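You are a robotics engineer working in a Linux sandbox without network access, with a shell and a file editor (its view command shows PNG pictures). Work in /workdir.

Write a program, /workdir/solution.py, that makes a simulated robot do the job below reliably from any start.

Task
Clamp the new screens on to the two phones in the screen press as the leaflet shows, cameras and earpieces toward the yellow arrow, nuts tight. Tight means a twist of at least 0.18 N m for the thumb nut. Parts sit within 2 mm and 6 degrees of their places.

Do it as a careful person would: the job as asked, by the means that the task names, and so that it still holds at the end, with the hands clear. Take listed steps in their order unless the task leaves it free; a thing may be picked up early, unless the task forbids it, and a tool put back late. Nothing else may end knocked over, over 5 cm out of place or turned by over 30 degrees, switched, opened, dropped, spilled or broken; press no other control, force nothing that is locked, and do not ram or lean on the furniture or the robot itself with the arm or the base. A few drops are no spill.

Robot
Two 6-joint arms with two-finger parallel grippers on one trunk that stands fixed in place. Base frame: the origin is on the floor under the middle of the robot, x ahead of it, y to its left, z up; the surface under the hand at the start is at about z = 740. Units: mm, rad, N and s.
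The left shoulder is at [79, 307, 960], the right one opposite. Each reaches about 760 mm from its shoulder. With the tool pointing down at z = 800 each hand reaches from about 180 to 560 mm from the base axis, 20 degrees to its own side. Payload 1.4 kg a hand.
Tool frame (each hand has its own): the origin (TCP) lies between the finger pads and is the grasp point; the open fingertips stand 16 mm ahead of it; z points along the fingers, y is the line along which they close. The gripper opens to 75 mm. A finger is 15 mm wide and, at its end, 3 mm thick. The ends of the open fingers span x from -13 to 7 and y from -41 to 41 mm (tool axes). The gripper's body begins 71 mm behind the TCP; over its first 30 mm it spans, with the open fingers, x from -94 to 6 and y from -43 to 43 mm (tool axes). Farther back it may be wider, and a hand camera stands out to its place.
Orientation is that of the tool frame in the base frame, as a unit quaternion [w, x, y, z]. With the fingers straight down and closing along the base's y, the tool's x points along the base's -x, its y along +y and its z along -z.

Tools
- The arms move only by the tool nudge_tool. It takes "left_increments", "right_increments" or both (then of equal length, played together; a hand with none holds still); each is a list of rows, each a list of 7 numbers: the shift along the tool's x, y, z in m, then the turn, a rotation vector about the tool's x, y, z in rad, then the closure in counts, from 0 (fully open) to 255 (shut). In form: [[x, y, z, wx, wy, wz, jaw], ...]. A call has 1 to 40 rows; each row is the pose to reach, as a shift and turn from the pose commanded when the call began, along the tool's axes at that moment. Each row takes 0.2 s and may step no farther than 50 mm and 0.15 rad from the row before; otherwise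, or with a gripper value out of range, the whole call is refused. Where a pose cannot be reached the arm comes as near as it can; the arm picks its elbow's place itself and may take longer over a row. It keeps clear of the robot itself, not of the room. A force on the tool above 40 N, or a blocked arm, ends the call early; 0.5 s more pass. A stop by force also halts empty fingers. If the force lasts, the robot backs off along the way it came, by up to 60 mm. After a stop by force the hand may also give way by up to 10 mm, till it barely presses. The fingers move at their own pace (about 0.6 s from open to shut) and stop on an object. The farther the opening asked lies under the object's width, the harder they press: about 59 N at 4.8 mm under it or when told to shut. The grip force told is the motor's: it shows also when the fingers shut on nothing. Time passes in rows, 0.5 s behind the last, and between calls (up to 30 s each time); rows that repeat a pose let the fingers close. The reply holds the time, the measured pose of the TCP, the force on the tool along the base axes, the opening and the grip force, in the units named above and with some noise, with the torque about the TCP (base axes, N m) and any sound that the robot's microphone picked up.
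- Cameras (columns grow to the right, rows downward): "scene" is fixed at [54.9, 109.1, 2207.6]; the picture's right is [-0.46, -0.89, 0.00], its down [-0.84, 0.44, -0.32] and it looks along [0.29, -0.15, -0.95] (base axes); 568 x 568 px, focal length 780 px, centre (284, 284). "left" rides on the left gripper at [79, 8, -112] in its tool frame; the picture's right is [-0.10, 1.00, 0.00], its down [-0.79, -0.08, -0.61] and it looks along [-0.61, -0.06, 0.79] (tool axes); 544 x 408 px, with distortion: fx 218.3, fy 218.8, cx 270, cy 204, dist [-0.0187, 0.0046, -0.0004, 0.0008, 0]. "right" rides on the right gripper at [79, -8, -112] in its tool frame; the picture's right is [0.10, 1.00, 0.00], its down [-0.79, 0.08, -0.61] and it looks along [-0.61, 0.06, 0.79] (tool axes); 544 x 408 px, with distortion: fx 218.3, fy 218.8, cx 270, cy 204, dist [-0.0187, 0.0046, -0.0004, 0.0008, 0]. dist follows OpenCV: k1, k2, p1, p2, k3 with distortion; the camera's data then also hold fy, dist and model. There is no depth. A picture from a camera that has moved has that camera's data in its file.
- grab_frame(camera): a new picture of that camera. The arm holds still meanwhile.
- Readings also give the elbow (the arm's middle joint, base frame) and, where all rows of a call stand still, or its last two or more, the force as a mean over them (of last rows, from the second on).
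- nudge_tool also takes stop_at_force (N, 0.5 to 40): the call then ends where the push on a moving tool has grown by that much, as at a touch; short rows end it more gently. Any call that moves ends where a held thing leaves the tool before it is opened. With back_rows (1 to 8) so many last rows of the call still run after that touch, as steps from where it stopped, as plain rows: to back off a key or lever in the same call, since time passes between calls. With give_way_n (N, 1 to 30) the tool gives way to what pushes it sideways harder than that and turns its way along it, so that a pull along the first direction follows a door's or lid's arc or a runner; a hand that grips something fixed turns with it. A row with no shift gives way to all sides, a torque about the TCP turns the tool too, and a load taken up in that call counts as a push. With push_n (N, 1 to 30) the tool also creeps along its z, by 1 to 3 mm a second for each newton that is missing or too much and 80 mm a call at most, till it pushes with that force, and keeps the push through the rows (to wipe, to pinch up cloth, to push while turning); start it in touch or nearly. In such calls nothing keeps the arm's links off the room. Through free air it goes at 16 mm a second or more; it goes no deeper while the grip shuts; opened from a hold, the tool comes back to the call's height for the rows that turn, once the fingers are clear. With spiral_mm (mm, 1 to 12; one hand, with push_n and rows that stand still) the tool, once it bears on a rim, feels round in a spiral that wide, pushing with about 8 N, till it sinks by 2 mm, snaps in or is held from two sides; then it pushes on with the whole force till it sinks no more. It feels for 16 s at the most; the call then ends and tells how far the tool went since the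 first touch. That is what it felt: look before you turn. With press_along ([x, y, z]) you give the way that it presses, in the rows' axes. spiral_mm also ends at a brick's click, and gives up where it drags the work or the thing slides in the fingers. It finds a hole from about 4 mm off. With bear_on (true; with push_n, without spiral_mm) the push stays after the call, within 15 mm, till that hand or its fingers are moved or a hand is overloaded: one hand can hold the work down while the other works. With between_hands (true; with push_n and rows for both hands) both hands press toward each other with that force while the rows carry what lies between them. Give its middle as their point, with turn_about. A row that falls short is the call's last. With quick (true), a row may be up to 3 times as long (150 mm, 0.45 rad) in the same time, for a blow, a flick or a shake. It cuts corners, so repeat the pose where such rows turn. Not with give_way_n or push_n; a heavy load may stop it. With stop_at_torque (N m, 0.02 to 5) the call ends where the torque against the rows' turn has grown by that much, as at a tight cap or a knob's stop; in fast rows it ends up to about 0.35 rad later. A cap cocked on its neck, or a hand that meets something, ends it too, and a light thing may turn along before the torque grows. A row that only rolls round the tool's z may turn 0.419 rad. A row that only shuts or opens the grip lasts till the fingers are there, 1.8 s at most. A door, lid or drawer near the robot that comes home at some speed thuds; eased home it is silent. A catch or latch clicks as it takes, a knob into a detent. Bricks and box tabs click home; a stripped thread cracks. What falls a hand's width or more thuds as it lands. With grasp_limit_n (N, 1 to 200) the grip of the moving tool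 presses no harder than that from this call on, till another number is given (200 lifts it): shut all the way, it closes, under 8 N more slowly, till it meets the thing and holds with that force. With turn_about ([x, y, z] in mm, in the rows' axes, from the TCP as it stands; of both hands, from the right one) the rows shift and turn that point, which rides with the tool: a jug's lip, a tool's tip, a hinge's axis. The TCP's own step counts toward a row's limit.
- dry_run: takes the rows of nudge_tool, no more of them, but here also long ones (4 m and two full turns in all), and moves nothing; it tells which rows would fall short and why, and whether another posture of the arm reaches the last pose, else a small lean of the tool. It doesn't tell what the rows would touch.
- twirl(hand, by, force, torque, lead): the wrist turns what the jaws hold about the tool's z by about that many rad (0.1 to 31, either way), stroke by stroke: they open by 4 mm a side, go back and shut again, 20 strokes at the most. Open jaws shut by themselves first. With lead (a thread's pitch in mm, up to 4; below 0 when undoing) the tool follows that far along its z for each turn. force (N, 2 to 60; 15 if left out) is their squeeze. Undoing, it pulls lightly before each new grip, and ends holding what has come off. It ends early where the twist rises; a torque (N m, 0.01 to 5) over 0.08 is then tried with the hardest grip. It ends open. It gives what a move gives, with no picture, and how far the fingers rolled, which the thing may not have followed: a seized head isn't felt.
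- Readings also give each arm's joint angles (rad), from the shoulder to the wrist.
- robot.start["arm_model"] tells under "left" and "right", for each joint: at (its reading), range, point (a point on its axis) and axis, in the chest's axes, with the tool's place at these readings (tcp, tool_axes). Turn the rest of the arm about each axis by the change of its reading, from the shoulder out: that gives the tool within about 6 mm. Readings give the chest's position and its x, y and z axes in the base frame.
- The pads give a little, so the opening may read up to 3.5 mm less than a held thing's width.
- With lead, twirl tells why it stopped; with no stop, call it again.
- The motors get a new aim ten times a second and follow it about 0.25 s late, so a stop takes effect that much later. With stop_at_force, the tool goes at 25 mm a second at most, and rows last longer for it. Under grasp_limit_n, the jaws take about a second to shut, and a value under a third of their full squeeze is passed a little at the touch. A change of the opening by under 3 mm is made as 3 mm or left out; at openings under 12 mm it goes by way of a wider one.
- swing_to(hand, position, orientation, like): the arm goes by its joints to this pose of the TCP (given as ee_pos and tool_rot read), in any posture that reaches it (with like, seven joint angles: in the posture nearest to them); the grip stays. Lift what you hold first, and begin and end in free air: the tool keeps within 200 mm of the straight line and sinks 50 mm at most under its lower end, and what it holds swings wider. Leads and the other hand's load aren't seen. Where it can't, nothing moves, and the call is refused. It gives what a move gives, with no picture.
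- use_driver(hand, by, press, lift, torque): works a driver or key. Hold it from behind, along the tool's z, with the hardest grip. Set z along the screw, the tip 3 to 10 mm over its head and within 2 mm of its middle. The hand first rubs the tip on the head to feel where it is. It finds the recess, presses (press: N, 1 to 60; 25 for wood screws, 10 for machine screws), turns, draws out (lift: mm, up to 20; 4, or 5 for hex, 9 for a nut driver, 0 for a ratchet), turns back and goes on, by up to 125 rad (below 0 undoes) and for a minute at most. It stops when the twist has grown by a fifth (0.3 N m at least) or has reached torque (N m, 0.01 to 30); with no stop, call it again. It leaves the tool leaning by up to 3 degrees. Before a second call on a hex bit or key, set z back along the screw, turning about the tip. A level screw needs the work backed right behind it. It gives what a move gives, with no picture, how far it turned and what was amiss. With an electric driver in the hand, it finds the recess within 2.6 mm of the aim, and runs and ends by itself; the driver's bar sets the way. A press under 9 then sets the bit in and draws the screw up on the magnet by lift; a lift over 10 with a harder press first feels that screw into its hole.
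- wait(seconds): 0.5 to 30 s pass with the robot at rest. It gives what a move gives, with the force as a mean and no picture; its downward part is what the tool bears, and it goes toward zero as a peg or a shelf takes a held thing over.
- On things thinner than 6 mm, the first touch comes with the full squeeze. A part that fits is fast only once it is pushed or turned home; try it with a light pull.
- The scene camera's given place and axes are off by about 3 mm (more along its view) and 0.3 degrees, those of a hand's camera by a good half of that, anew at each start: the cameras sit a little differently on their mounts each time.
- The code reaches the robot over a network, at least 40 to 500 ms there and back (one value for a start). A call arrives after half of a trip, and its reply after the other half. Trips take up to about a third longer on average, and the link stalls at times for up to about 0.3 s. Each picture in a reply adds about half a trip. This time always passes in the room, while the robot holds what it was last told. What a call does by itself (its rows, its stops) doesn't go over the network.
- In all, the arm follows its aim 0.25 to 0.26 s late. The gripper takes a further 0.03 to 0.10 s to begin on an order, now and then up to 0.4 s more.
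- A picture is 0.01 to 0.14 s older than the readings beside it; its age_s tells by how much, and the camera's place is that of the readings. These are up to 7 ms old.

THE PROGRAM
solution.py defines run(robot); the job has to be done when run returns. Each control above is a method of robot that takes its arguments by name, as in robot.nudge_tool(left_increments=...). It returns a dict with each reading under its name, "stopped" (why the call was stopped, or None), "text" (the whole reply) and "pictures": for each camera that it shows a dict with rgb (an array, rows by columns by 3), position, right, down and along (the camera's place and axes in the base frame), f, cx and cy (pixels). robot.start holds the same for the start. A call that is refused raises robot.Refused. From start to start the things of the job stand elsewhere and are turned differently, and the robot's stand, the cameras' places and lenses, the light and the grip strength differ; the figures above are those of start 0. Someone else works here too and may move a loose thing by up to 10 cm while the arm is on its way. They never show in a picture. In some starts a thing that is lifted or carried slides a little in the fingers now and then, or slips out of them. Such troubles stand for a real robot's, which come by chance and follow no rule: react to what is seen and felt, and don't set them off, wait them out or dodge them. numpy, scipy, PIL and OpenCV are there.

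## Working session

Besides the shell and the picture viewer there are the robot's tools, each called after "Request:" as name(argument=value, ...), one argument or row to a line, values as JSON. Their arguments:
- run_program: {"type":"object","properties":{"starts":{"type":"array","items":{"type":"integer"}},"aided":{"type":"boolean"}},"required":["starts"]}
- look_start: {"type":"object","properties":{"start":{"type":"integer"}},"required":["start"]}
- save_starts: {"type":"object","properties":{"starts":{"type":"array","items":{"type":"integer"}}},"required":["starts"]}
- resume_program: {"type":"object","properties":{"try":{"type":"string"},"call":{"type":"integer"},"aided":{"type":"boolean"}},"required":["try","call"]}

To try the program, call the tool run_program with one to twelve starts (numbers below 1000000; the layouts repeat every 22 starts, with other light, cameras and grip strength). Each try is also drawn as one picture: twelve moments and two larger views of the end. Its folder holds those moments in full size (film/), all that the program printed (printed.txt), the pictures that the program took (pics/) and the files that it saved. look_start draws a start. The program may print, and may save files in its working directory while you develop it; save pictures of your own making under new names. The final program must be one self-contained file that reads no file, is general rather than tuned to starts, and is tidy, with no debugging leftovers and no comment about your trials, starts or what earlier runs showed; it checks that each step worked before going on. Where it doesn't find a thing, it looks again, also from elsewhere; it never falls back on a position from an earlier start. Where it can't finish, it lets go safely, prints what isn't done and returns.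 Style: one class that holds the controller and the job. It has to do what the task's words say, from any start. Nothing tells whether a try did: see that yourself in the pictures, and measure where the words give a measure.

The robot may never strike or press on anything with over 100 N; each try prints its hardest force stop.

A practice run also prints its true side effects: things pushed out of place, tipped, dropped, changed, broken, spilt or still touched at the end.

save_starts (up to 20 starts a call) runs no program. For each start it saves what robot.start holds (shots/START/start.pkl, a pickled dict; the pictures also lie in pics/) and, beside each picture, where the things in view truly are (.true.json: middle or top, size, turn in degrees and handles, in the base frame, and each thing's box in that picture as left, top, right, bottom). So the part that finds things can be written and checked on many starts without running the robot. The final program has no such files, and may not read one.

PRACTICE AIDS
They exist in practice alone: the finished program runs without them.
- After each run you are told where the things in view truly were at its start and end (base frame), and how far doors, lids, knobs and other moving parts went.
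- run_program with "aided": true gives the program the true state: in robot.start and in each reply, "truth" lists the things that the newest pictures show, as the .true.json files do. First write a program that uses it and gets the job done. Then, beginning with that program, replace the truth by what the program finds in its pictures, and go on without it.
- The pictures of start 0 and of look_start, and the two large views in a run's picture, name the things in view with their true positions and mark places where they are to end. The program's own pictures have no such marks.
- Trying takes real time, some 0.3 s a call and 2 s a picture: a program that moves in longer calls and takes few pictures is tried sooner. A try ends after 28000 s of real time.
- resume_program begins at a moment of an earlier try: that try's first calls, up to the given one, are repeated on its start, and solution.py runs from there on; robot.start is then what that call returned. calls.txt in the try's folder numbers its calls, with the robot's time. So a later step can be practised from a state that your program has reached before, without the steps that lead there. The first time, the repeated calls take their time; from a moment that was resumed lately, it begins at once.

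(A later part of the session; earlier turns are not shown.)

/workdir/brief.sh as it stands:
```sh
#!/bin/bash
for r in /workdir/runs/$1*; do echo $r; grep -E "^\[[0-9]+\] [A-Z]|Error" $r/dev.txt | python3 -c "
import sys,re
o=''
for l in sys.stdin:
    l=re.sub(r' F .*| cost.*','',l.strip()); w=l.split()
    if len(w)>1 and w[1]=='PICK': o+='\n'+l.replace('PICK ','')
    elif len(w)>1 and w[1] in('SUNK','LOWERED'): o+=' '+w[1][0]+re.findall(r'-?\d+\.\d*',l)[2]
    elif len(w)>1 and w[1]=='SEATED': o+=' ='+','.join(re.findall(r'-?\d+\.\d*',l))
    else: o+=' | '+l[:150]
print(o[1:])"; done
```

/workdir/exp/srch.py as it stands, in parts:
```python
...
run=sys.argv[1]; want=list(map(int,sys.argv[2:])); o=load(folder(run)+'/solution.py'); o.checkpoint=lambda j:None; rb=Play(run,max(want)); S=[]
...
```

Request:
run_program(
  starts=[35,37,40,41,86,67,78,74,80,87,71,39],
)

```text
start 35: the program ran to its end; ended at 1974 s after 710 calls; force stops 0; side effects: none; picture: runs/035_start35/film.png
truly, at the start (base frame, mm): screen press middle [409.0, -101.0, 766.0], turned -99.0 degrees; blue phone mould middle [471.0, 93.0, 745.0], turned -101.0 degrees; screenless blue phone middle [394.0, 226.0, 749.0], turned -103.0 degrees; black phone screen middle [543.0, 193.0, 747.0], turned -103.0 degrees; pressure pad middle [270.0, 74.0, 738.0], turned -93.0 degrees; pressure bar middle [222.0, -87.0, 740.0], turned -7.0 degrees; red phone mould middle [508.0, -288.0, 745.0], turned -102.0 degrees; screenless red phone middle [364.0, -383.0, 749.0], turned -108.0 degrees; white phone screen middle [508.0, -430.0, 747.0], turned -108.0 degrees; pressure pad middle [233.0, -246.0, 738.0], turned 89.0 degrees; pressure bar middle [273.0, -79.0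, 740.0], turned -8.0 degrees; thumb nut middle [610.0, 11.0, 743.0], turned -42.0 degrees; thumb nut middle [527.0, -216.0, 743.0], turned -89.0 degrees; thumb nut middle [549.0, -134.0, 743.0], turned -67.0 degrees; thumb nut middle [605.0, -76.0, 743.0], turned 73.0 degrees; green cable box middle [357.0, 364.0, 747.0], turned -101.0 degrees
truly, at the end (base frame, mm): screen press middle [409.0, -101.0, 766.0], turned -99.0 degrees; blue phone mould middle [416.0, -55.0, 759.0], turned -99.0 degrees; screenless blue phone middle [416.0, -55.0, 760.0], turned -99.0 degrees; black phone screen middle [416.0, -55.0, 765.0], turned -99.0 degrees; pressure pad middle [415.0, -55.0, 769.0], turned -99.0 degrees; pressure bar middle [401.0, -146.0, 778.0], turned -99.0 degrees; red phone mould middle [402.0, -146.0, 759.0], turned -99.0 degrees; screenless red phone middle [402.0, -146.0, 760.0], turned -99.0 degrees; white phone screen middle [402.0, -146.0, 765.0], turned -99.0 degrees; pressure pad middle [402.0, -146.0, 769.0], turned 81.0 degrees; pressure bar middle [416.0, -55.0, 778.0], turned -99.0 degrees; thumb nut middle [337.0, -43.0, 791.0], turned -38.0 degrees; thumb nut middle [323.0, -134.0, 791.0], turned 178.0 degrees; thumb nut middle [481.0, -159.0, 791.0], turned -51.0 degrees; thumb nut middle [495.0, -68.0, 791.0], turned -17.0 degrees; green cable box middle [357.0, 364.0, 747.0], turned -101.0 degrees
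truly, parts that move: return box right front ear turns from 90 (shut) to 0 (open) degrees: 0 at the start, 0 to 0 on the way, 0 at the end
Trying again: the right arm fell short.
Both screens are clamped on, and all four nuts are tight.
calls 710 real 2983 cpu 72

start 37: the program ran to its end; ended at 2386 s after 962 calls; force stops 0; side effects: none; picture: runs/035_start37/film.png
truly, at the start (base frame, mm): screen press middle [475.0, -49.0, 769.0], turned -90.0 degrees; blue phone mould middle [521.0, 110.0, 748.0], turned -93.0 degrees; screenless blue phone middle [382.0, 277.0, 752.0], turned -110.0 degrees; black phone screen middle [525.0, 224.0, 750.0], turned -110.0 degrees; pressure pad middle [330.0, 119.0, 741.0], turned -95.0 degrees; pressure bar middle [275.0, -40.0, 742.0], turned -2.0 degrees; red phone mould middle [527.0, -216.0, 748.0], turned -88.0 degrees; screenless red phone middle [320.0, -332.0, 752.0], turned -89.0 degrees; white phone screen middle [472.0, -330.0, 750.0], turned -89.0 degrees; pressure pad middle [324.0, -199.0, 741.0], turned -101.0 degrees; pressure bar middle [333.0, -35.0, 742.0], turned -1.0 degrees; thumb nut middle [655.0, 42.0, 745.0], turned -87.0 degrees; thumb nut middle [719.0, 137.0, 745.0], turned 91.0 degrees; thumb nut middle [633.0, -14.0, 745.0], turned 169.0 degrees; thumb nut middle [599.0, -313.0, 745.0], turned -168.0 degrees; green cable box middle [379.0, 412.0, 749.0], turned -96.0 degrees
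truly, at the end (base frame, mm): screen press middle [476.0, -49.0, 769.0], turned -90.0 degrees; blue phone mould middle [475.0, -4.0, 762.0], turned -90.0 degrees; screenless blue phone middle [475.0, -4.0, 763.0], turned -90.0 degrees; black phone screen middle [475.0, -4.0, 767.0], turned -90.0 degrees; pressure pad middle [475.0, -3.0, 772.0], turned -90.0 degrees; pressure bar middle [475.0, -95.0, 780.0], turned -90.0 degrees; red phone mould middle [475.0, -96.0, 762.0], turned -90.0 degrees; screenless red phone middle [475.0, -95.0, 763.0], turned -90.0 degrees; white phone screen middle [475.0, -96.0, 767.0], turned -90.0 degrees; pressure pad middle [475.0, -96.0, 772.0], turned -90.0 degrees; pressure bar middle [475.0, -3.0, 780.0], turned -90.0 degrees; thumb nut middle [555.0, -3.0, 793.0], turned -138.0 degrees; thumb nut middle [395.0, -4.0, 793.0], turned 91.0 degrees; thumb nut middle [556.0, -95.0, 793.0], turned 137.0 degrees; thumb nut middle [396.0, -96.0, 793.0], turned 90.0 degrees; green cable box middle [379.0, 412.0, 749.0], turned -96.0 degrees
Trying again: stopped in row 11 (right hand): the held thing left the tool; the commanded pose is now the measured one.
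Trying again: the nut is not where it was.
Both screens are clamped on, and all four nuts are tight.
calls 962 real 3529 cpu 213

start 40: the program ran to its end; ended at 1782 s after 685 calls; force stops 0; side effects: none; picture: runs/035_start40/film.png
truly, at the start (base frame, mm): screen press middle [432.0, -213.0, 780.0], turned -100.0 degrees; blue phone mould middle [507.0, -56.0, 759.0], turned -99.0 degrees; screenless blue phone middle [449.0, 67.0, 763.0], turned -102.0 degrees; black phone screen middle [598.0, 36.0, 761.0], turned -102.0 degrees; pressure pad middle [333.0, -24.0, 752.0], turned -111.0 degrees; pressure bar middle [239.0, -182.0, 754.0], turned -14.0 degrees; red phone mould middle [417.0, -378.0, 759.0], turned -107.0 degrees; screenless red phone middle [289.0, -491.0, 763.0], turned -112.0 degrees; white phone screen middle [429.0, -549.0, 761.0], turned -112.0 degrees; pressure pad middle [228.0, -344.0, 752.0], turned -99.0 degrees; pressure bar middle [294.0, -179.0, 754.0], turned -14.0 degrees; thumb nut middle [586.0, -291.0, 757.0], turned -103.0 degrees; thumb nut middle [554.0, -384.0, 757.0], turned 158.0 degrees; thumb nut middle [590.0, -188.0, 757.0], turned 16.0 degrees; thumb nut middle [593.0, -243.0, 757.0], turned -100.0 degrees; beige parts mat middle [359.0, -520.0, 754.0], turned -112.0 degrees
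truly, at the end (base frame, mm): screen press middle [432.0, -213.0, 780.0], turned -100.0 degrees; blue phone mould middle [440.0, -168.0, 773.0], turned -101.0 degrees; screenless blue phone middle [440.0, -168.0, 774.0], turned -100.0 degrees; black phone screen middle [440.0, -167.0, 779.0], turned -101.0 degrees; pressure pad middle [440.0, -168.0, 783.0], turned -101.0 degrees; pressure bar middle [423.0, -258.0, 792.0], turned -100.0 degrees; red phone mould middle [424.0, -258.0, 773.0], turned -101.0 degrees; screenless red phone middle [423.0, -258.0, 774.0], turned -101.0 degrees; white phone screen middle [424.0, -258.0, 779.0], turned -101.0 degrees; pressure pad middle [424.0, -258.0, 783.0], turned -101.0 degrees; pressure bar middle [440.0, -168.0, 792.0], turned -100.0 degrees; thumb nut middle [503.0, -273.0, 805.0], turned -17.0 degrees; thumb nut middle [345.0, -243.0, 805.0], turned -113.0 degrees; thumb nut middle [520.0, -182.0, 805.0], turned -58.0 degrees; thumb nut middle [362.0, -153.0, 805.0], turned -134.0 degrees; beige parts mat middle [359.0, -520.0, 754.0], turned -112.0 degrees
truly, parts that move: return box inner wall turns from 90 (shut) to 0 (open) degrees: 0 at the start, 0 to 0 on the way, 0 at the end
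Both screens are clamped on, and all four nuts are tight.
calls 685 real 2788 cpu 67

start 41: the program ran to its end; ended at 2345 s after 867 calls; force stops 0; side effects: none; picture: runs/035_start41/film.png
truly, at the start (base frame, mm): screen press middle [457.0, -84.0, 774.0], turned -93.0 degrees; blue phone mould middle [520.0, 76.0, 753.0], turned -94.0 degrees; screenless blue phone middle [379.0, 243.0, 757.0], turned -109.0 degrees; black phone screen middle [522.0, 193.0, 755.0], turned -109.0 degrees; pressure pad middle [347.0, 99.0, 746.0], turned -101.0 degrees; pressure bar middle [274.0, -46.0, 748.0], turned -3.0 degrees; red phone mould middle [480.0, -240.0, 753.0], turned -101.0 degrees; screenless red phone middle [378.0, -353.0, 757.0], turned -106.0 degrees; white phone screen middle [523.0, -396.0, 755.0], turned -106.0 degrees; pressure pad middle [278.0, -216.0, 746.0], turned -91.0 degrees; pressure bar middle [323.0, -65.0, 748.0], turned -6.0 degrees; thumb nut middle [663.0, 181.0, 751.0], turned 149.0 degrees; thumb nut middle [650.0, -17.0, 751.0], turned 61.0 degrees; thumb nut middle [593.0, -133.0, 751.0], turned -75.0 degrees; thumb nut middle [613.0, -216.0, 751.0], turned 178.0 degrees; brown parts mat middle [451.0, 218.0, 748.0], turned -109.0 degrees
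truly, at the end (base frame, mm): screen press middle [457.0, -84.0, 774.0], turned -93.0 degrees; blue phone mould middle [458.0, -39.0, 767.0], turned -93.0 degrees; screenless blue phone middle [458.0, -38.0, 768.0], turned -93.0 degrees; black phone screen middle [458.0, -39.0, 773.0], turned -93.0 degrees; pressure pad middle [458.0, -38.0, 777.0], turned -93.0 degrees; pressure bar middle [458.0, -39.0, 786.0], turned -93.0 degrees; red phone mould middle [454.0, -131.0, 767.0], turned -93.0 degrees; screenless red phone middle [454.0, -131.0, 768.0], turned -93.0 degrees; white phone screen middle [454.0, -131.0, 773.0], turned -93.0 degrees; pressure pad middle [454.0, -130.0, 777.0], turned -93.0 degrees; pressure bar middle [454.0, -130.0, 786.0], turned -93.0 degrees; thumb nut middle [379.0, -35.0, 799.0], turned 132.0 degrees; thumb nut middle [539.0, -42.0, 799.0], turned -92.0 degrees; thumb nut middle [534.0, -134.0, 799.0], turned -152.0 degrees; thumb nut middle [375.0, -127.0, 799.0], turned 137.0 degrees; green cable box middle [394.0, 380.0, 755.0], turned -99.0 degrees
Trying again: stopped in row 10 (right hand): the held thing left the tool; the commanded pose is now the measured one.
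Trying again: stopped in row 20 (right hand): the held thing left the tool; the commanded pose is now the measured one.
Trying again: stopped in row 15 (left hand): the held thing left the tool; the commanded pose is now the measured one.
Both screens are clamped on, and all four nuts are tight.
calls 867 real 3649 cpu 110

start 86: the program ran to its end; ended at 1871 s after 737 calls; force stops 0; side effects: none; picture: runs/035_start86/film.png
truly, at the start (base frame, mm): screen press middle [451.0, -39.0, 767.0], turned -80.0 degrees; blue phone mould middle [470.0, 140.0, 746.0], turned -87.0 degrees; screenless blue phone middle [273.0, 226.0, 750.0], turned -81.0 degrees; black phone screen middle [423.0, 250.0, 748.0], turned -81.0 degrees; pressure pad middle [285.0, 79.0, 739.0], turned 93.0 degrees; pressure bar middle [251.0, -89.0, 741.0], turned 16.0 degrees; red phone mould middle [538.0, -170.0, 746.0], turned -79.0 degrees; screenless red phone middle [388.0, -385.0, 750.0], turned -66.0 degrees; white phone screen middle [527.0, -323.0, 748.0], turned -66.0 degrees; pressure pad middle [332.0, -224.0, 739.0], turned -77.0 degrees; pressure bar middle [311.0, -64.0, 741.0], turned 10.0 degrees; thumb nut middle [599.0, 130.0, 744.0], turned -78.0 degrees; thumb nut middle [577.0, 14.0, 744.0], turned -179.0 degrees; thumb nut middle [595.0, -47.0, 744.0], turned -79.0 degrees; thumb nut middle [636.0, -87.0, 744.0], turned 12.0 degrees; brown parts mat middle [348.0, 238.0, 741.0], turned -81.0 degrees
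truly, at the end (base frame, mm): screen press middle [451.0, -39.0, 767.0], turned -80.0 degrees; blue phone mould middle [444.0, 6.0, 760.0], turned -80.0 degrees; screenless blue phone middle [444.0, 6.0, 761.0], turned -80.0 degrees; black phone screen middle [444.0, 7.0, 765.0], turned -80.0 degrees; pressure pad middle [444.0, 6.0, 770.0], turned 100.0 degrees; pressure bar middle [459.0, -85.0, 778.0], turned -80.0 degrees; red phone mould middle [459.0, -84.0, 760.0], turned -81.0 degrees; screenless red phone middle [459.0, -84.0, 761.0], turned -81.0 degrees; white phone screen middle [459.0, -84.0, 765.0], turned -81.0 degrees; pressure pad middle [459.0, -84.0, 770.0], turned -81.0 degrees; pressure bar middle [443.0, 6.0, 778.0], turned 100.0 degrees; thumb nut middle [365.0, -7.0, 791.0], turned -80.0 degrees; thumb nut middle [522.0, 20.0, 791.0], turned 159.0 degrees; thumb nut middle [538.0, -71.0, 791.0], turned 180.0 degrees; thumb nut middle [381.0, -98.0, 791.0], turned -27.0 degrees; green cable box middle [256.0, 384.0, 748.0], turned -83.0 degrees
Both screens are clamped on, and all four nuts are tight.
calls 737 real 3038 cpu 69

start 67: the program ran to its end; ended at 1815 s after 732 calls; force stops 0; side effects: none; picture: runs/035_start67/film.png
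truly, at the start (base frame, mm): screen press middle [402.0, -222.0, 763.0], turned -108.0 degrees; blue phone mould middle [486.0, -87.0, 742.0], turned -103.0 degrees; screenless blue phone middle [365.0, 64.0, 746.0], turned -109.0 degrees; black phone screen middle [509.0, 14.0, 744.0], turned -109.0 degrees; pressure pad middle [320.0, -35.0, 735.0], turned 78.0 degrees; pressure bar middle [199.0, -189.0, 737.0], turned -14.0 degrees; red phone mould middle [381.0, -387.0, 742.0], turned -105.0 degrees; screenless red phone middle [183.0, -513.0, 746.0], turned -93.0 degrees; white phone screen middle [335.0, -520.0, 744.0], turned -93.0 degrees; pressure pad middle [212.0, -352.0, 735.0], turned 71.0 degrees; pressure bar middle [263.0, -197.0, 737.0], turned -15.0 degrees; thumb nut middle [563.0, -258.0, 740.0], turned -25.0 degrees; thumb nut middle [601.0, -141.0, 740.0], turned 163.0 degrees; thumb nut middle [615.0, -437.0, 740.0], turned 153.0 degrees; thumb nut middle [521.0, -473.0, 740.0], turned -90.0 degrees; beige parts mat middle [259.0, -516.0, 737.0], turned -93.0 degrees
truly, at the end (base frame, mm): screen press middle [402.0, -222.0, 763.0], turned -108.0 degrees; blue phone mould middle [416.0, -178.0, 756.0], turned -108.0 degrees; screenless blue phone middle [416.0, -178.0, 757.0], turned -108.0 degrees; black phone screen middle [416.0, -178.0, 761.0], turned -108.0 degrees; pressure pad middle [416.0, -178.0, 766.0], turned 72.0 degrees; pressure bar middle [389.0, -266.0, 774.0], turned -108.0 degrees; red phone mould middle [388.0, -266.0, 756.0], turned -108.0 degrees; screenless red phone middle [388.0, -266.0, 757.0], turned -108.0 degrees; white phone screen middle [388.0, -265.0, 761.0], turned -108.0 degrees; pressure pad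 middle [388.0, -266.0, 766.0], turned 72.0 degrees; pressure bar middle [416.0, -178.0, 774.0], turned -108.0 degrees; thumb nut middle [492.0, -203.0, 787.0], turned 132.0 degrees; thumb nut middle [340.0, -154.0, 787.0], turned 146.0 degrees; thumb nut middle [464.0, -290.0, 787.0], turned 57.0 degrees; thumb nut middle [312.0, -242.0, 787.0], turned 177.0 degrees; beige parts mat middle [259.0, -516.0, 737.0], turned -93.0 degrees
truly, parts that move: return box inner wall turns from 90 (shut) to 0 (open) degrees: 0 at the start, 0 to 0 on the way, 0 at the end; return box right front ear turns from 90 (shut) to 0 (open) degrees: 0 at the start, 0 to 0 on the way, 0 at the end
Both screens are clamped on, and all four nuts are tight.
calls 732 real 3238 cpu 70

start 78: the program ran to its end; ended at 1866 s after 717 calls; force stops 0; side effects: none; picture: runs/035_start78/film.png
truly, at the start (base frame, mm): screen press middle [392.0, -173.0, 773.0], turned -103.0 degrees; blue phone mould middle [459.0, -11.0, 753.0], turned -84.0 degrees; screenless blue phone middle [310.0, 146.0, 756.0], turned -93.0 degrees; black phone screen middle [462.0, 139.0, 754.0], turned -93.0 degrees; pressure pad middle [284.0, 39.0, 746.0], turned 84.0 degrees; pressure bar middle [193.0, -131.0, 747.0], turned -6.0 degrees; red phone mould middle [462.0, -357.0, 753.0], turned 78.0 degrees; screenless red phone middle [285.0, -445.0, 756.0], turned -95.0 degrees; white phone screen middle [436.0, -459.0, 754.0], turned -95.0 degrees; pressure pad middle [238.0, -308.0, 746.0], turned -100.0 degrees; pressure bar middle [254.0, -149.0, 747.0], turned -9.0 degrees; thumb nut middle [585.0, 91.0, 750.0], turned -99.0 degrees; thumb nut middle [573.0, -149.0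, 750.0], turned 171.0 degrees; thumb nut middle [529.0, -211.0, 750.0], turned 148.0 degrees; thumb nut middle [531.0, -270.0, 750.0], turned -103.0 degrees; return box right front ear middle [335.0, 394.0, 744.0], turned to 0.0 degrees (shut 90.0, open 0.0)
truly, at the end (base frame, mm): screen press middle [392.0, -173.0, 773.0], turned -103.0 degrees; blue phone mould middle [402.0, -128.0, 767.0], turned -103.0 degrees; screenless blue phone middle [402.0, -127.0, 767.0], turned -103.0 degrees; black phone screen middle [402.0, -128.0, 772.0], turned -103.0 degrees; pressure pad middle [402.0, -128.0, 776.0], turned 77.0 degrees; pressure bar middle [402.0, -127.0, 785.0], turned -103.0 degrees; red phone mould middle [382.0, -218.0, 767.0], turned 77.0 degrees; screenless red phone middle [382.0, -217.0, 767.0], turned -103.0 degrees; white phone screen middle [382.0, -218.0, 772.0], turned -103.0 degrees; pressure pad middle [382.0, -218.0, 776.0], turned -103.0 degrees; pressure bar middle [382.0, -218.0, 785.0], turned -103.0 degrees; thumb nut middle [324.0, -111.0, 798.0], turned -61.0 degrees; thumb nut middle [481.0, -145.0, 798.0], turned 74.0 degrees; thumb nut middle [304.0, -200.0, 798.0], turned 32.0 degrees; thumb nut middle [460.0, -235.0, 798.0], turned 116.0 degrees; return box right front ear middle [335.0, 394.0, 744.0], turned to 0.0 degrees (shut 90.0, open 0.0)
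truly, parts that move: return box right front ear turns from 90 (shut) to 0 (open) degrees: 0 at the start, 0 to 0 on the way, 0 at the end; return box inner wall turns from 90 (shut) to 0 (open) degrees: 0 at the start, 0 to 0 on the way, 0 at the end
Trying again: the red mould is not where it was.
Trying again: the left arm fell short.
Trying again: the left arm fell short.
Trying again: the left arm fell short.
Trying again: the right arm fell short.
Both screens are clamped on, and all four nuts are tight.
calls 717 real 3049 cpu 81

start 74: the program ran to its end; ended at 2266 s after 841 calls; force stops 0; side effects: none; picture: runs/035_start74/film.png
truly, at the start (base frame, mm): screen press middle [485.0, -144.0, 763.0], turned -105.0 degrees; blue phone mould middle [553.0, 13.0, 742.0], turned -104.0 degrees; screenless blue phone middle [459.0, 165.0, 746.0], turned -106.0 degrees; black phone screen middle [605.0, 122.0, 744.0], turned -106.0 degrees; pressure pad middle [382.0, 58.0, 735.0], turned -101.0 degrees; pressure bar middle [293.0, -101.0, 737.0], turned -10.0 degrees; red phone mould middle [487.0, -297.0, 742.0], turned -104.0 degrees; screenless red phone middle [304.0, -424.0, 746.0], turned -102.0 degrees; white phone screen middle [453.0, -456.0, 744.0], turned -102.0 degrees; pressure pad middle [312.0, -292.0, 735.0], turned -102.0 degrees; pressure bar middle [347.0, -101.0, 737.0], turned -14.0 degrees; thumb nut middle [681.0, -38.0, 740.0], turned 97.0 degrees; thumb nut middle [649.0, -168.0, 740.0], turned -122.0 degrees; thumb nut middle [614.0, -404.0, 740.0], turned 4.0 degrees; thumb nut middle [613.0, -244.0, 740.0], turned -168.0 degrees; green cable box middle [476.0, 331.0, 744.0], turned -107.0 degrees
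truly, at the end (base frame, mm): screen press middle [485.0, -144.0, 763.0], turned -105.0 degrees; blue phone mould middle [497.0, -100.0, 756.0], turned -106.0 degrees; screenless blue phone middle [497.0, -100.0, 757.0], turned -105.0 degrees; black phone screen middle [497.0, -101.0, 761.0], turned -106.0 degrees; pressure pad middle [497.0, -100.0, 766.0], turned -105.0 degrees; pressure bar middle [473.0, -188.0, 774.0], turned -105.0 degrees; red phone mould middle [473.0, -188.0, 756.0], turned -106.0 degrees; screenless red phone middle [473.0, -188.0, 757.0], turned -106.0 degrees; white phone screen middle [473.0, -188.0, 761.0], turned -106.0 degrees; pressure pad middle [473.0, -188.0, 766.0], turned -106.0 degrees; pressure bar middle [497.0, -100.0, 774.0], turned -106.0 degrees; thumb nut middle [421.0, -78.0, 787.0], turned 88.0 degrees; thumb nut middle [575.0, -121.0, 787.0], turned 154.0 degrees; thumb nut middle [396.0, -167.0, 787.0], turned -27.0 degrees; thumb nut middle [550.0, -210.0, 787.0], turned 97.0 degrees; beige parts mat middle [378.0, -440.0, 737.0], turned -102.0 degrees
truly, parts that move: return box right front ear turns from 90 (shut) to 0 (open) degrees: 0 at the start, 0 to 0 on the way, 0 at the end
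Trying again: stopped in row 7 (right hand): the held thing left the tool; the commanded pose is now the measured one.
Trying again: stopped in row 10 (left hand): the held thing left the tool; the commanded pose is now the measured one.
Trying again: the pad is not where it was.
Both screens are clamped on, and all four nuts are tight.
calls 841 real 3517 cpu 106

start 80: the program ran to its end; ended at 1780 s after 733 calls; force stops 0; side effects: none; picture: runs/035_start80/film.png
truly, at the start (base frame, mm): screen press middle [484.0, -128.0, 780.0], turned -101.0 degrees; blue phone mould middle [574.0, 43.0, 760.0], turned -111.0 degrees; screenless blue phone middle [486.0, 191.0, 763.0], turned -98.0 degrees; black phone screen middle [637.0, 169.0, 761.0], turned -98.0 degrees; pressure pad middle [365.0, 85.0, 753.0], turned -72.0 degrees; pressure bar middle [297.0, -122.0, 754.0], turned 173.0 degrees; red phone mould middle [527.0, -290.0, 760.0], turned -92.0 degrees; screenless red phone middle [311.0, -401.0, 763.0], turned -94.0 degrees; white phone screen middle [463.0, -411.0, 761.0], turned -94.0 degrees; pressure pad middle [301.0, -293.0, 753.0], turned -92.0 degrees; pressure bar middle [347.0, -106.0, 754.0], turned -5.0 degrees; thumb nut middle [674.0, -56.0, 757.0], turned -102.0 degrees; thumb nut middle [650.0, -113.0, 757.0], turned -116.0 degrees; thumb nut middle [629.0, -189.0, 757.0], turned -117.0 degrees; return box right front ear middle [411.0, 428.0, 751.0], turned to 0.0 degrees (shut 90.0, open 0.0); beige parts mat middle [387.0, -406.0, 755.0], turned -94.0 degrees
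truly, at the end (base frame, mm): screen press middle [484.0, -128.0, 780.0], turned -101.0 degrees; blue phone mould middle [492.0, -83.0, 774.0], turned -101.0 degrees; screenless blue phone middle [492.0, -84.0, 774.0], turned -101.0 degrees; black phone screen middle [492.0, -83.0, 779.0], turned -101.0 degrees; pressure pad middle [492.0, -83.0, 784.0], turned -101.0 degrees; pressure bar middle [475.0, -173.0, 792.0], turned 79.0 degrees; red phone mould middle [475.0, -173.0, 774.0], turned -101.0 degrees; screenless red phone middle [476.0, -172.0, 774.0], turned -101.0 degrees; white phone screen middle [476.0, -173.0, 779.0], turned -101.0 degrees; pressure pad middle [475.0, -173.0, 784.0], turned -101.0 degrees; pressure bar middle [492.0, -83.0, 792.0], turned -101.0 degrees; thumb nut middle [674.0, -56.0, 757.0], turned -102.0 degrees; thumb nut middle [601.0, -100.0, 763.0], turned -103.0 degrees; thumb nut middle [554.0, -188.0, 811.0], turned -149.0 degrees; thumb nut middle [397.0, -158.0, 811.0], turned -14.0 degrees; beige parts mat middle [387.0, -406.0, 755.0], turned -94.0 degrees
truly, parts that move: return box right front ear turns from 90 (shut) to 0 (open) degrees: 0 at the start, 0 to 0 on the way, 0 at the end; return box right back ear turns from 90 (shut) to 0 (open) degrees: 0 at the start, 0 to 0 on the way, 0 at the end; return box right side turns from 90 (shut) to 0 (open) degrees: 0 at the start, 0 to 0 on the way, 0 at the end; return box right lid wing turns from 90 (shut) to 0 (open) degrees: 0 at the start, 0 to 0 on the way, 0 at the end
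Trying again: stopped in row 11 (right hand): the held thing left the tool; the commanded pose is now the measured one.
Trying again: the red mould has fallen over where neither hand can get at it.
Trying again: stopped in row 9 (right hand): the held thing left the tool; the commanded pose is now the measured one.
Trying again: the right hand did not settle.
Trying again: the right hand did not settle.
Trying again: the right hand did not settle.
Trying again: the right hand did not settle.
Trying again: the right hand did not settle.
Trying again: stopped in row 18 (right hand): the held thing left the tool; the commanded pose is now the measured one.
Trying again: the nut has fallen over where neither hand can get at it.
Trying again: the nut has fallen over where neither hand can get at it.
Trying again: the nut has fallen over where neither hand can get at it.
Trying again: the nut is not where it was.
Trying again: the nut has fallen over where neither hand can get at it.
Trying again: the nut has fallen over where neither hand can get at it.
Trying again: the nut is not where it was.
Giving up: neither hand can get at the nut.
Not in place: nut, nut
Nuts that are not tight: 4
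calls 733 real 2052 cpu 158

start 87: the program ran to its end; ended at 2191 s after 882 calls; force stops 0; side effects: none; picture: runs/035_start87/film.png
truly, at the start (base frame, mm): screen press middle [500.0, -105.0, 771.0], turned -96.0 degrees; blue phone mould middle [549.0, 57.0, 750.0], turned -96.0 degrees; screenless blue phone middle [452.0, 217.0, 754.0], turned -101.0 degrees; black phone screen middle [601.0, 188.0, 752.0], turned -101.0 degrees; pressure pad middle [363.0, 91.0, 743.0], turned -117.0 degrees; pressure bar middle [296.0, -91.0, 744.0], turned -3.0 degrees; red phone mould middle [503.0, -277.0, 750.0], turned -99.0 degrees; screenless red phone middle [421.0, -395.0, 754.0], turned -92.0 degrees; white phone screen middle [573.0, -400.0, 752.0], turned -92.0 degrees; pressure pad middle [316.0, -250.0, 743.0], turned -102.0 degrees; pressure bar middle [350.0, -95.0, 744.0], turned -9.0 degrees; thumb nut middle [665.0, -40.0, 747.0], turned -81.0 degrees; thumb nut middle [650.0, -130.0, 747.0], turned -76.0 degrees; thumb nut middle [678.0, 46.0, 747.0], turned -114.0 degrees; thumb nut middle [659.0, -258.0, 747.0], turned 163.0 degrees; green cable box middle [431.0, 356.0, 751.0], turned -99.0 degrees
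truly, at the end (base frame, mm): screen press middle [500.0, -105.0, 771.0], turned -96.0 degrees; blue phone mould middle [505.0, -59.0, 764.0], turned -97.0 degrees; screenless blue phone middle [505.0, -59.0, 764.0], turned -97.0 degrees; black phone screen middle [505.0, -59.0, 769.0], turned -97.0 degrees; pressure pad middle [505.0, -59.0, 774.0], turned -97.0 degrees; pressure bar middle [495.0, -151.0, 782.0], turned -97.0 degrees; red phone mould middle [495.0, -151.0, 764.0], turned -96.0 degrees; screenless red phone middle [495.0, -150.0, 764.0], turned -96.0 degrees; white phone screen middle [494.0, -150.0, 769.0], turned -96.0 degrees; pressure pad middle [495.0, -150.0, 774.0], turned -96.0 degrees; pressure bar middle [505.0, -59.0, 782.0], turned -96.0 degrees; thumb nut middle [585.0, -68.0, 795.0], turned -120.0 degrees; thumb nut middle [574.0, -160.0, 795.0], turned -169.0 degrees; thumb nut middle [426.0, -50.0, 795.0], turned -149.0 degrees; thumb nut middle [415.0, -142.0, 795.0], turned 139.0 degrees; green cable box middle [431.0, 356.0, 751.0], turned -99.0 degrees
truly, parts that move: return box right front ear turns from 90 (shut) to 0 (open) degrees: 0 at the start, 0 to 0 on the way, 0 at the end
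Both screens are clamped on, and all four nuts are tight.
calls 882 real 3540 cpu 122

start 71: the program ran to its end; ended at 2810 s after 1051 calls; force stops 0; side effects: none; picture: runs/035_start71/film.png
truly, at the start (base frame, mm): screen press middle [494.0, -185.0, 763.0], turned -102.0 degrees; blue phone mould middle [552.0, -34.0, 742.0], turned -97.0 degrees; screenless blue phone middle [423.0, 151.0, 746.0], turned -108.0 degrees; black phone screen middle [567.0, 104.0, 744.0], turned -108.0 degrees; pressure pad middle [378.0, 1.0, 735.0], turned -96.0 degrees; pressure bar middle [283.0, -152.0, 737.0], turned -19.0 degrees; red phone mould middle [478.0, -358.0, 742.0], turned -108.0 degrees; screenless red phone middle [281.0, -423.0, 746.0], turned -103.0 degrees; white phone screen middle [429.0, -456.0, 744.0], turned -103.0 degrees; pressure pad middle [306.0, -318.0, 735.0], turned -109.0 degrees; pressure bar middle [349.0, -157.0, 737.0], turned -14.0 degrees; thumb nut middle [683.0, -110.0, 740.0], turned -114.0 degrees; thumb nut middle [643.0, -191.0, 740.0], turned -109.0 degrees; thumb nut middle [645.0, -476.0, 740.0], turned 106.0 degrees; thumb nut middle [620.0, -370.0, 740.0], turned 126.0 degrees; beige parts mat middle [355.0, -440.0, 737.0], turned -103.0 degrees
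truly, at the end (base frame, mm): screen press middle [494.0, -185.0, 763.0], turned -102.0 degrees; blue phone mould middle [504.0, -141.0, 756.0], turned -102.0 degrees; screenless blue phone middle [504.0, -141.0, 757.0], turned -102.0 degrees; black phone screen middle [504.0, -141.0, 762.0], turned -102.0 degrees; pressure pad middle [504.0, -140.0, 766.0], turned -102.0 degrees; pressure bar middle [484.0, -230.0, 775.0], turned -102.0 degrees; red phone mould middle [484.0, -231.0, 756.0], turned -102.0 degrees; screenless red phone middle [484.0, -230.0, 757.0], turned -102.0 degrees; white phone screen middle [484.0, -231.0, 762.0], turned -102.0 degrees; pressure pad middle [484.0, -230.0, 766.0], turned -102.0 degrees; pressure bar middle [503.0, -140.0, 775.0], turned -102.0 degrees; thumb nut middle [425.0, -123.0, 788.0], turned -149.0 degrees; thumb nut middle [582.0, -157.0, 788.0], turned 170.0 degrees; thumb nut middle [406.0, -213.0, 788.0], turned 90.0 degrees; thumb nut middle [562.0, -247.0, 788.0], turned 55.0 degrees; beige parts mat middle [356.0, -439.0, 737.0], turned -103.0 degrees
truly, parts that move: return box right front ear turns from 90 (shut) to 0 (open) degrees: 0 at the start, 0 to 0 on the way, 0 at the end
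Trying again: the right hand did not settle.
Both screens are clamped on, and all four nuts are tight.
calls 1051 real 4770 cpu 128

start 39: the program ran to its end; ended at 2367 s after 896 calls; force stops 0; side effects: none; picture: runs/035_start39/film.png
truly, at the start (base frame, mm): screen press middle [508.0, -99.0, 772.0], turned -96.0 degrees; blue phone mould middle [537.0, 44.0, 751.0], turned -95.0 degrees; screenless blue phone middle [411.0, 183.0, 755.0], turned -92.0 degrees; black phone screen middle [563.0, 178.0, 753.0], turned -92.0 degrees; pressure pad middle [355.0, 75.0, 744.0], turned 87.0 degrees; pressure bar middle [308.0, -87.0, 746.0], turned -9.0 degrees; red phone mould middle [541.0, -266.0, 751.0], turned -102.0 degrees; screenless red phone middle [402.0, -380.0, 755.0], turned -100.0 degrees; white phone screen middle [552.0, -405.0, 753.0], turned -100.0 degrees; pressure pad middle [355.0, -266.0, 744.0], turned -90.0 degrees; pressure bar middle [360.0, -88.0, 746.0], turned -6.0 degrees; thumb nut middle [637.0, -196.0, 749.0], turned 104.0 degrees; thumb nut middle [684.0, 7.0, 749.0], turned -67.0 degrees; thumb nut middle [674.0, 91.0, 749.0], turned 157.0 degrees; thumb nut middle [662.0, -309.0, 749.0], turned 87.0 degrees; brown parts mat middle [487.0, 181.0, 746.0], turned -92.0 degrees
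truly, at the end (base frame, mm): screen press middle [508.0, -99.0, 772.0], turned -96.0 degrees; blue phone mould middle [512.0, -53.0, 765.0], turned -96.0 degrees; screenless blue phone middle [511.0, -53.0, 766.0], turned -96.0 degrees; black phone screen middle [512.0, -53.0, 770.0], turned -96.0 degrees; pressure pad middle [511.0, -53.0, 775.0], turned 84.0 degrees; pressure bar middle [503.0, -145.0, 783.0], turned -96.0 degrees; red phone mould middle [502.0, -145.0, 765.0], turned -96.0 degrees; screenless red phone middle [503.0, -145.0, 766.0], turned -96.0 degrees; white phone screen middle [502.0, -145.0, 770.0], turned -96.0 degrees; pressure pad middle [502.0, -144.0, 775.0], turned -96.0 degrees; pressure bar middle [512.0, -53.0, 783.0], turned -96.0 degrees; thumb nut middle [583.0, -153.0, 796.0], turned 27.0 degrees; thumb nut middle [592.0, -61.0, 796.0], turned -94.0 degrees; thumb nut middle [433.0, -45.0, 797.0], turned 29.0 degrees; thumb nut middle [423.0, -137.0, 797.0], turned 82.0 degrees; green cable box middle [433.0, 361.0, 753.0], turned -98.0 degrees
truly, parts that move: return box right front ear turns from 90 (shut) to 0 (open) degrees: 0 at the start, 0 to 0 on the way, 0 at the end
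Trying again: stopped in row 17 (left hand): the held thing left the tool; the commanded pose is now the measured one.
Trying again: stopped in row 12 (right hand): the held thing left the tool; the commanded pose is now the measured one.
Trying again: the right arm fell short.
Trying again: the right arm fell short.
Both screens are clamped on, and all four nuts are tight.
calls 896 real 3463 cpu 106
```

```bash
cd /workdir && ./brief.sh 035_start80 | cut -c1-420
```

```text
/workdir/runs/035_start80
[14] red mould right lean 5 | [24] HITCH stopped in row 11 (right hand): the held thing left the tool; the commanded pose is now the measured one | [24] TROUBLE stopped in row 11 (right hand): the held thing left the tool; the commanded pose is now the measured one | [29] TROUBLE the red mould has fallen over where neither hand can get at it
[32] red mould right lean 5 S-2.6 L31.2 L0.4 =0.3,0.9,0.4,-0.1,-0.1,0.1
[56] blue mould left lean 35 S-0.9 S-2.1 L34.8 L16.7 L0.4 =-0.1,0.5,0.2,-0.,0.1,0.
[109] red phone right lean 5 L1.3 =0.3,-0.6,-0.,0.,0.1,-0.1
[132] blue phone left lean 35 L1.7 =0.1,0.7,-0.,-0.1,0.1,0.1
[161] white screen right lean 5 | [176] HITCH stopped in row 9 (right hand): the held thing left the tool; the commanded pose is now the measured one | [176] TROUBLE stopped in row 9 (right hand): the held thing left the tool; the commanded pose is now the measured one | [181] DRAG white screen [ 461.7 -234.1  755.1] [ 43.3 -25. ]
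[191] white screen right lean 0 | [229] TROUBLE the right hand did not settle
[230] white screen right lean 0 | [268] TROUBLE the right hand did not settle
[269] white screen right lean 10 | [307] TROUBLE the right hand did not settle
[308] white screen right lean 0 | [346] TROUBLE the right hand did not settle
[347] white screen right lean 10 | [385] TROUBLE the right hand did not settle | [386] DRAG white screen [ 505.6 -265.7  745.7] [ 43.3 -25. ]
[396] white screen right lean 20 L4.1 =0.2,0.2,-0.2,0.,0.1,-0.2
[436] black screen left lean 40 L5.7 =-1.5,-1.1,2.4,-0.4,2.4,-0.1
[483] black screen right lean 10 | [490] DOWN [ 309. -401.   11.]
[497] black screen right lean 5 L3. =-0.3,-0.5,0.9,0.1,0.4,0.3
[515] pad right lean 5 L1.7 =-0.4,-0.2,-0.2,-0.2,0.,-0.
[535] pad right lean 10 L0.3 =-0.8,-0.3,0.3,0.1,0.5,0.
[553] bar right lean 5 S-5.1 L0.1 =-0.3,-0.4,0.2,-0.,0.1,-0.2
[578] bar right lean 10 S-3.6 L11. L4.2 L0.4 =-0.3,-0.3,0.1,0.,0.2,-0.1
[609] nut right lean 30 S-4.4 L-0.2 =0.3,0.1,-0.3,0.1,0.,0.1
[639] nut right lean 20 S-4.7 L0. =-0.1,-0.2,-0.,-0.1,-0.2,-0.2
[661] nut right lean 35 | [684] HITCH stopped in row 18 (right hand): the held thing left the tool; the commanded pose is now the measured one | [684] TROUBLE stopped in row 18 (right hand): the held thing left the tool; the commanded pose is now the measured one | [691] TROUBLE the nut has fallen over where neither hand can get at it | [694] TROUBLE the nut has fallen over where neither hand can get at it | [697] TR
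[700] nut left lean 45 | [705] TROUBLE the nut is not where it was | [712] TROUBLE the nut has fallen over where neither hand can get at it | [716] TROUBLE the nut has fallen over where neither hand can get at it
[719] nut left lean 20 | [722] TROUBLE the nut is not where it was
```

```bash
cd /workdir && cat exp/txt.py; for s in 35 78 39; do for c in $(grep "fell short" runs/035_start$s/dev.txt | sed -E 's/^\[([0-9]+)\].*/\1/'); do echo "== $s $c"; python3 exp/txt.py 035_start$s $c | cut -c1-330; done; done
```

```text
import sys,pickle,glob
r=sys.argv[1]; st,L=pickle.load(open(glob.glob(f'/workdir/runs/{r}')[0]+'/log.pkl','rb'))
for k in map(int,sys.argv[2:]):
    n,a,c=L[k-1]; t=c if isinstance(c,str) else c['text']
    print(k,n,[l[:420] for l in t.splitlines() if not any(l.startswith(p) for p in('left_','right_','clock','chest'))])
== 35 684
684 nudge_tool ["right hand out of reach, approached as far as the arm can: row 1 (row 1: the arm can't take that pose from this posture; short by 0.0 mm and 0.07 rad)", "right joints allow a turn about the tool's z of: [1.571, -2.443]"]
== 78 227
227 nudge_tool ["left hand out of reach, approached as far as the arm can: row 4 (row 4: the arm would meet the robot's body; short by 3.0 mm and 0.0 rad)", "left joints allow a turn about the tool's z of: [0.349, 0.0]"]
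== 78 236
236 nudge_tool ["left hand out of reach, approached as far as the arm can: row 5 (row 5: the arm would meet the robot's body; short by 6.0 mm and 0.017 rad)", "left joints allow a turn about the tool's z of: [0.349, 0.0]"]
== 78 245
245 nudge_tool ["left hand out of reach, approached as far as the arm can: row 4 (row 4: the arm would meet the robot's body; short by 4.0 mm and 0.0 rad)", "left joints allow a turn about the tool's z of: [0.349, 0.0]"]
== 78 262
262 nudge_tool ["right hand out of reach, approached as far as the arm can: row 26 (row 26: the arm would meet the robot's body; short by 4.0 mm and 0.0 rad)", "right joints allow a turn about the tool's z of: [2.967, -0.349]"]
== 39 701
701 nudge_tool ["right hand out of reach, approached as far as the arm can: row 1 (row 1: the arm can't take that pose from this posture; short by 0.0 mm and 0.052 rad)", "right joints allow a turn about the tool's z of: [0.698, -3.491]"]
== 39 891
891 nudge_tool ["right hand out of reach, approached as far as the arm can: row 1 (row 1: the arm can't take that pose from this posture; short by 0.0 mm and 0.052 rad)", "right joints allow a turn about the tool's z of: [0.524, -3.665]"]
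```

```bash
cd /workdir && awk -F'[][]' '$2>=676 && $2<=733' runs/035_start80/dev.txt | grep -v "cand" | cut -c1-200 | head -90
```

```text
[676]       drive r 10 want [ 1 -4  5  2 -5  3] miss [-1 -1  7  0 -1  4] sag [ 0 -4  3 -1 -2  1]
[677]       see nut:0.94/0 blumou:0.96/0 bar:1.00/0 
[677]    servo tool [ 2.5 -0.8  0.6  0.2  0.3  0.2] 1.3
[678]       drive r 10 want [ 1  0 -6 -1  2 -3] miss [ 1 -3 -2  5 -5  4] sag [ 0 -4  0 -1 -1  0]
[679]       see nut:0.90/0 blumou:0.96/0 bar:1.00/0 
[679]    servo tool [-1.2 -0.4 -1.2  0.3 -0.   0.2] 1.4
[680]       drive r 10 want [ 0  1  5 -6  5 -3] miss [ 0  3 -7  8 -1 -1] sag [ 0 -3  1 -3  0 -1]
[681]       see nut:0.89/0 blumou:0.96/0 bar:1.00/0 
[681]    servo tool [ 0.2 -0.3  0.2  0.1  0.3 -0.1] 0.2
[682]    jaws 0 27.0 22.2
[683]       see nut:0.93/0 blumou:0.93/0 bar:1.00/0 [ -5.3  -1.4  21.7 -15.8 144.3   5. ]
[684]       drive r 20 want [ 129 -366  365   98 -275  442] miss [-3  9 -3 -8  8 -6] sag [ 0 -4  3 -5  1 -1]
[684] HITCH stopped in row 18 (right hand): the held thing left the tool; the commanded pose is now the measured one
[684] TROUBLE stopped in row 18 (right hand): the held thing left the tool; the commanded pose is now the measured one
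[685]       drive r 3 want [  0  -8 -14  23   0   0] miss [-1  6  2  6 -2  1] sag [ 0 -4  3 -5  1 -1]
[686]       drive r 2 want [ 0 -5 -8 13  0  0] miss [-1  1  5  6  2 -1] sag [ 0 -4  3 -5  1 -1]
[688]       drive r 15 want [-109  239 -647  444  338 -181] miss [  0  -6  10 -11   0   1] sag [ 0 -4  3 -5  1 -1]
[689]       see pre:0.94/0 bar:1.00/0 blumou:0.99/0 nut:0.99/0 nut:0.96/0 
[690]       drive r 15 want [  48   93 -109   61    3 -650] miss [ -1 -17  35 -20   9  -5] sag [ 0 -4  3 -5  1 -1]
[691]       see bar:0.97/0 blumou:0.80/0 pad:1.00/0 nut:0.95/0 
[691] TROUBLE the nut has fallen over where neither hand can get at it
[692]       drive r 2 want [0 0 0 0 0 0] miss [ 0  3 -6  2  1  0] sag [ 0 -4  3 -5  1 -1]
[693]       drive r 7 want [  -8  -15   55 -126   -8  -10] miss [-1 -3  6 -7 -1 -7] sag [ 0 -4  3 -5  1 -1]
[694]       see bar:1.00/1 blumou:0.63/0 pad:0.98/0 nut:0.94/0 
[694] TROUBLE the nut has fallen over where neither hand can get at it
[695]       drive r 2 want [0 0 0 0 0 0] miss [ 0 -1  2 -3  0 -1] sag [ 0 -4  3 -5  1 -1]
[696]       drive r 6 want [ -5  13 -27  19   1   5] miss [ 2 -9  8 -8  0  1] sag [ 0 -4  3 -5  1 -1]
[697]       see bar:1.00/0 pad:1.00/0 nut:0.95/0 
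[697] TROUBLE the nut has fallen over where neither hand can get at it
[698]       drive r 2 want [0 0 0 0 0 0] miss [-1  1 -3  3  2  2] sag [ 0 -4  3 -5  1 -1]
[699]       drive r 6 want [-2  9 -4  3  2 -3] miss [  1   2  12 -11  -3  -4] sag [ 0 -4  3 -5  1 -1]
[700]       see bar:1.00/1 blumou:0.64/0 pad:1.00/0 nut:0.91/0 
[700] PICK nut left lean 45 cost 14 [ 0.   7.  17.6] at [566.4 276.3 764.5]
[701]       drive r 25 want [ -888 -1184  1364   324    -7   284] miss [-1 -7  0 -7 -5  1] sag [ 0 -4  3 -5  1 -1]
[702]       drive l 2 want [0 0 0 0 0 0] miss [-3  1  0 -2  4 -1] sag [ 0  8  2 -7 -2 -1]
[704]       drive l 26 want [ -580   551    19 -1357    64   -89] miss [ 1 10 -2  2  0 -4] sag [ 0  8  2 -7 -2 -1]
[705]       see nut:0.64/0 
[705] TROUBLE the nut is not where it was
[706]       drive l 5 want [  0 -76 -36 112   0   0] miss [ -1   9  18 -21   1  -2] sag [ 0  8  2 -7 -2 -1]
[707]       drive l 24 want [   23   497 -1254  1128   -68    41] miss [  3   5  12 -15  -3   0] sag [ 0  8  2 -7 -2 -1]
[708]       see nut:0.96/1 
[709]       drive l 15 want [  47   40  -19   46    5 -657] miss [ 2 13 -9  2 -1  2] sag [ 0  8  2 -7 -2 -1]
[710]       see  
[711]       drive l 24 want [-101  -44   67  -48   -2 1303] miss [ 3 13 -5 -3 -1 -6] sag [ 0  8  2 -7 -2 -1]
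[712]       see blumou:0.79/0 pad:0.94/1 
[712] TROUBLE the nut has fallen over where neither hand can get at it
[713]       drive l 2 want [0 0 0 0 0 0] miss [ -1  -2  15 -10   3   2] sag [ 0  8  2 -7 -2 -1]
[714]       drive l 22 want [  606 -1016  1195   179    -3  -589] miss [  1   6  -3 -13  -7   1] sag [ 0  8  2 -7 -2 -1]
[715]       drive r 25 want [  847  1182 -1348  -260    12  1077] miss [ -2  -5   5 -11   7  -3] sag [ 0 -4  3 -5  1 -1]
[716]       see pre:0.98/2 bar:1.00/0 blumou:0.99/0 bar:1.00/0 pad:0.95/0 
[716] TROUBLE the nut has fallen over where neither hand can get at it
[717]       drive r 2 want [0 0 0 0 0 0] miss [  0   5 -11   7   0  -1] sag [ 0 -4  3 -5  1 -1]
[718]       drive r 25 want [   37   -29    50   -79    -5 -1362] miss [ 1 -7  5 -9 -5  0] sag [ 0 -4  3 -5  1 -1]
[719]       see bar:0.97/0 blumou:0.58/0 pad:1.00/0 nut:0.95/0 
[719] PICK nut left lean 20 cost 18 [ 2.4  2.7 22.4] at [558.9 321.6 745.7]
[720]       drive r 24 want [ -870 -1135  1294   361    -2   294] miss [-2 -4  1 -7 -9 -5] sag [ 0 -4  3 -5  1 -1]
[721]       drive l 23 want [-353  948 -851 -383 -331  -76] miss [  0  11 -14   6   2  -2] sag [ 0  8  2 -7 -2 -1]
[722]       see nut:0.79/0 
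[722] TROUBLE the nut is not where it was
[723]       drive l 7 want [   0  -35 -135  170    0    0] miss [-1 17  0 -5 -4  0] sag [ 0  8  2 -7 -2 -1]
[724]       drive l 11 want [-130   16 -205   70  340   97] miss [ 0  8 -4  2 -1  1] sag [ 0  8  2 -7 -2 -1]
[725]       see nut:0.97/0 
[726]       drive l 15 want [  49   62  -53   56    3 -653] miss [  1  -8  38 -22   3  -2] sag [ 0  8  2 -7 -2 -1]
[727]       see  
[728]       drive l 24 want [ -98  -24   26  -12   -5 1306] miss [-2 15 -5 -3 -5 -9] sag [ 0  8  2 -7 -2 -1]
[729]       see  
[730]       drive l 15 want [  16 -474  428  -29    2 -679] miss [ 1 12 -4 -2  2  2] sag [ 0  8  2 -7 -2 -1]
[731]       see nut:0.96/1 
[732]       drive l 2 want [0 0 0 0 0 0] miss [ 0  0  4 -1 -1  0] sag [ 0  8  2 -7 -2 -1]
[733]       drive l 17 want [ 513 -556  777  162   10   12] miss [  2   3  -5 -10  -2   0] sag [ 0  8  2 -7 -2 -1]
```

```bash
cd /workdir && python3 exp/ov.py 035_start80:689,691,705,716,722,731; python3 - <<'E'
import subprocess
print(subprocess.run("cp v/a.png v/b.png; python3 exp/srch.py 035_start80 689 691 694 697 700 708 712 716 719 731",shell=True,capture_output=True,text=True).stdout)
E
```

```text
689 nut False 98 2s 0.77,0.39,0.4,1,95 0.61,0.30,0.8,2,35 0.54,0.30,0.9,3,166 0.43,0.24,0.6,3,1
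691 nut ([598.0, -103.0, 15.0], [1.0, -0.2, 0.0]) 306 6s 0.95,0.65,0.5,3,89 0.79,0.41,1.0,2,32 0.78,0.49,1.0,3,21 0.74,0.42,1.0,1,177 0.39,0.20,1.0,8,157
     the nut has fallen over where neither hand can get at it
694 nut ([598.0, -102.0, 14.0], [1.0, -0.2, -0.0]) 293 6s 0.92,0.62,0.7,0,90 0.82,0.52,1.0,4,20 0.79,0.46,1.0,8,116 0.78,0.41,1.0,1,26 0.76,0.48,1.0,4,175
     the nut has fallen over where neither hand can get at it
697 nut ([598.0, -102.0, 14.0], [1.0, -0.2, -0.0]) 305 6s 0.94,0.63,0.7,0,90 0.81,0.49,1.0,4,21 0.75,0.47,1.0,4,175 0.74,0.40,1.0,4,39 0.63,0.38,1.0,6,113
     the nut has fallen over where neither hand can get at it
700 nut ([556.0, 276.0, 19.0], [-1.0, -0.0, 0.0]) 296 6s 0.91,0.62,1.0,2,89 0.78,0.49,1.0,1,173 0.75,0.38,1.0,2,22 0.71,0.38,1.0,5,23 0.43,0.32,1.0,8,152
     left 45 14 [358.   81.8   0.7] [-0.1 -0.1  1. ] [-0.3 -0.5 -0.8] 0s
708 nut False 4 1s 0.30,0.18,1.0,1,174 0.23,0.12,1.0,1,0 0.06,0.01,1.0,1,88
712 nut ([591.0, -77.0, 28.0], [1.0, -0.2, 0.1]) 78 2s 0.81,0.46,0.8,2,83 0.77,0.46,0.3,5,159 0.73,0.42,0.7,5,12 0.73,0.40,0.8,1,28 0.48,0.24,0.8,7,113
     the nut has fallen over where neither hand can get at it
716 nut ([587.0, -97.0, 29.0], [-0.3, 0.9, 0.2]) 155 3s 0.88,0.61,0.7,5,89 0.75,0.34,0.8,1,173 0.74,0.38,0.6,1,32 0.66,0.35,0.6,8,20
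     the nut has fallen over where neither hand can get at it
719 nut ([559.0, 325.0, 10.0], [0.0, 0.3, 0.9]) 305 6s 0.91,0.58,0.7,7,89 0.85,0.52,1.0,5,19 0.75,0.46,1.0,1,172 0.73,0.39,1.0,4,45 0.68,0.43,1.0,15,121
731 nut ([594.0, -97.0, 17.0], [-0.1, -0.3, 1.0]) 145 3s 0.82,0.45,1.0,3,18 0.81,0.52,1.0,5,94 0.75,0.42,1.0,2,41 0.66,0.38,1.0,1,176
```

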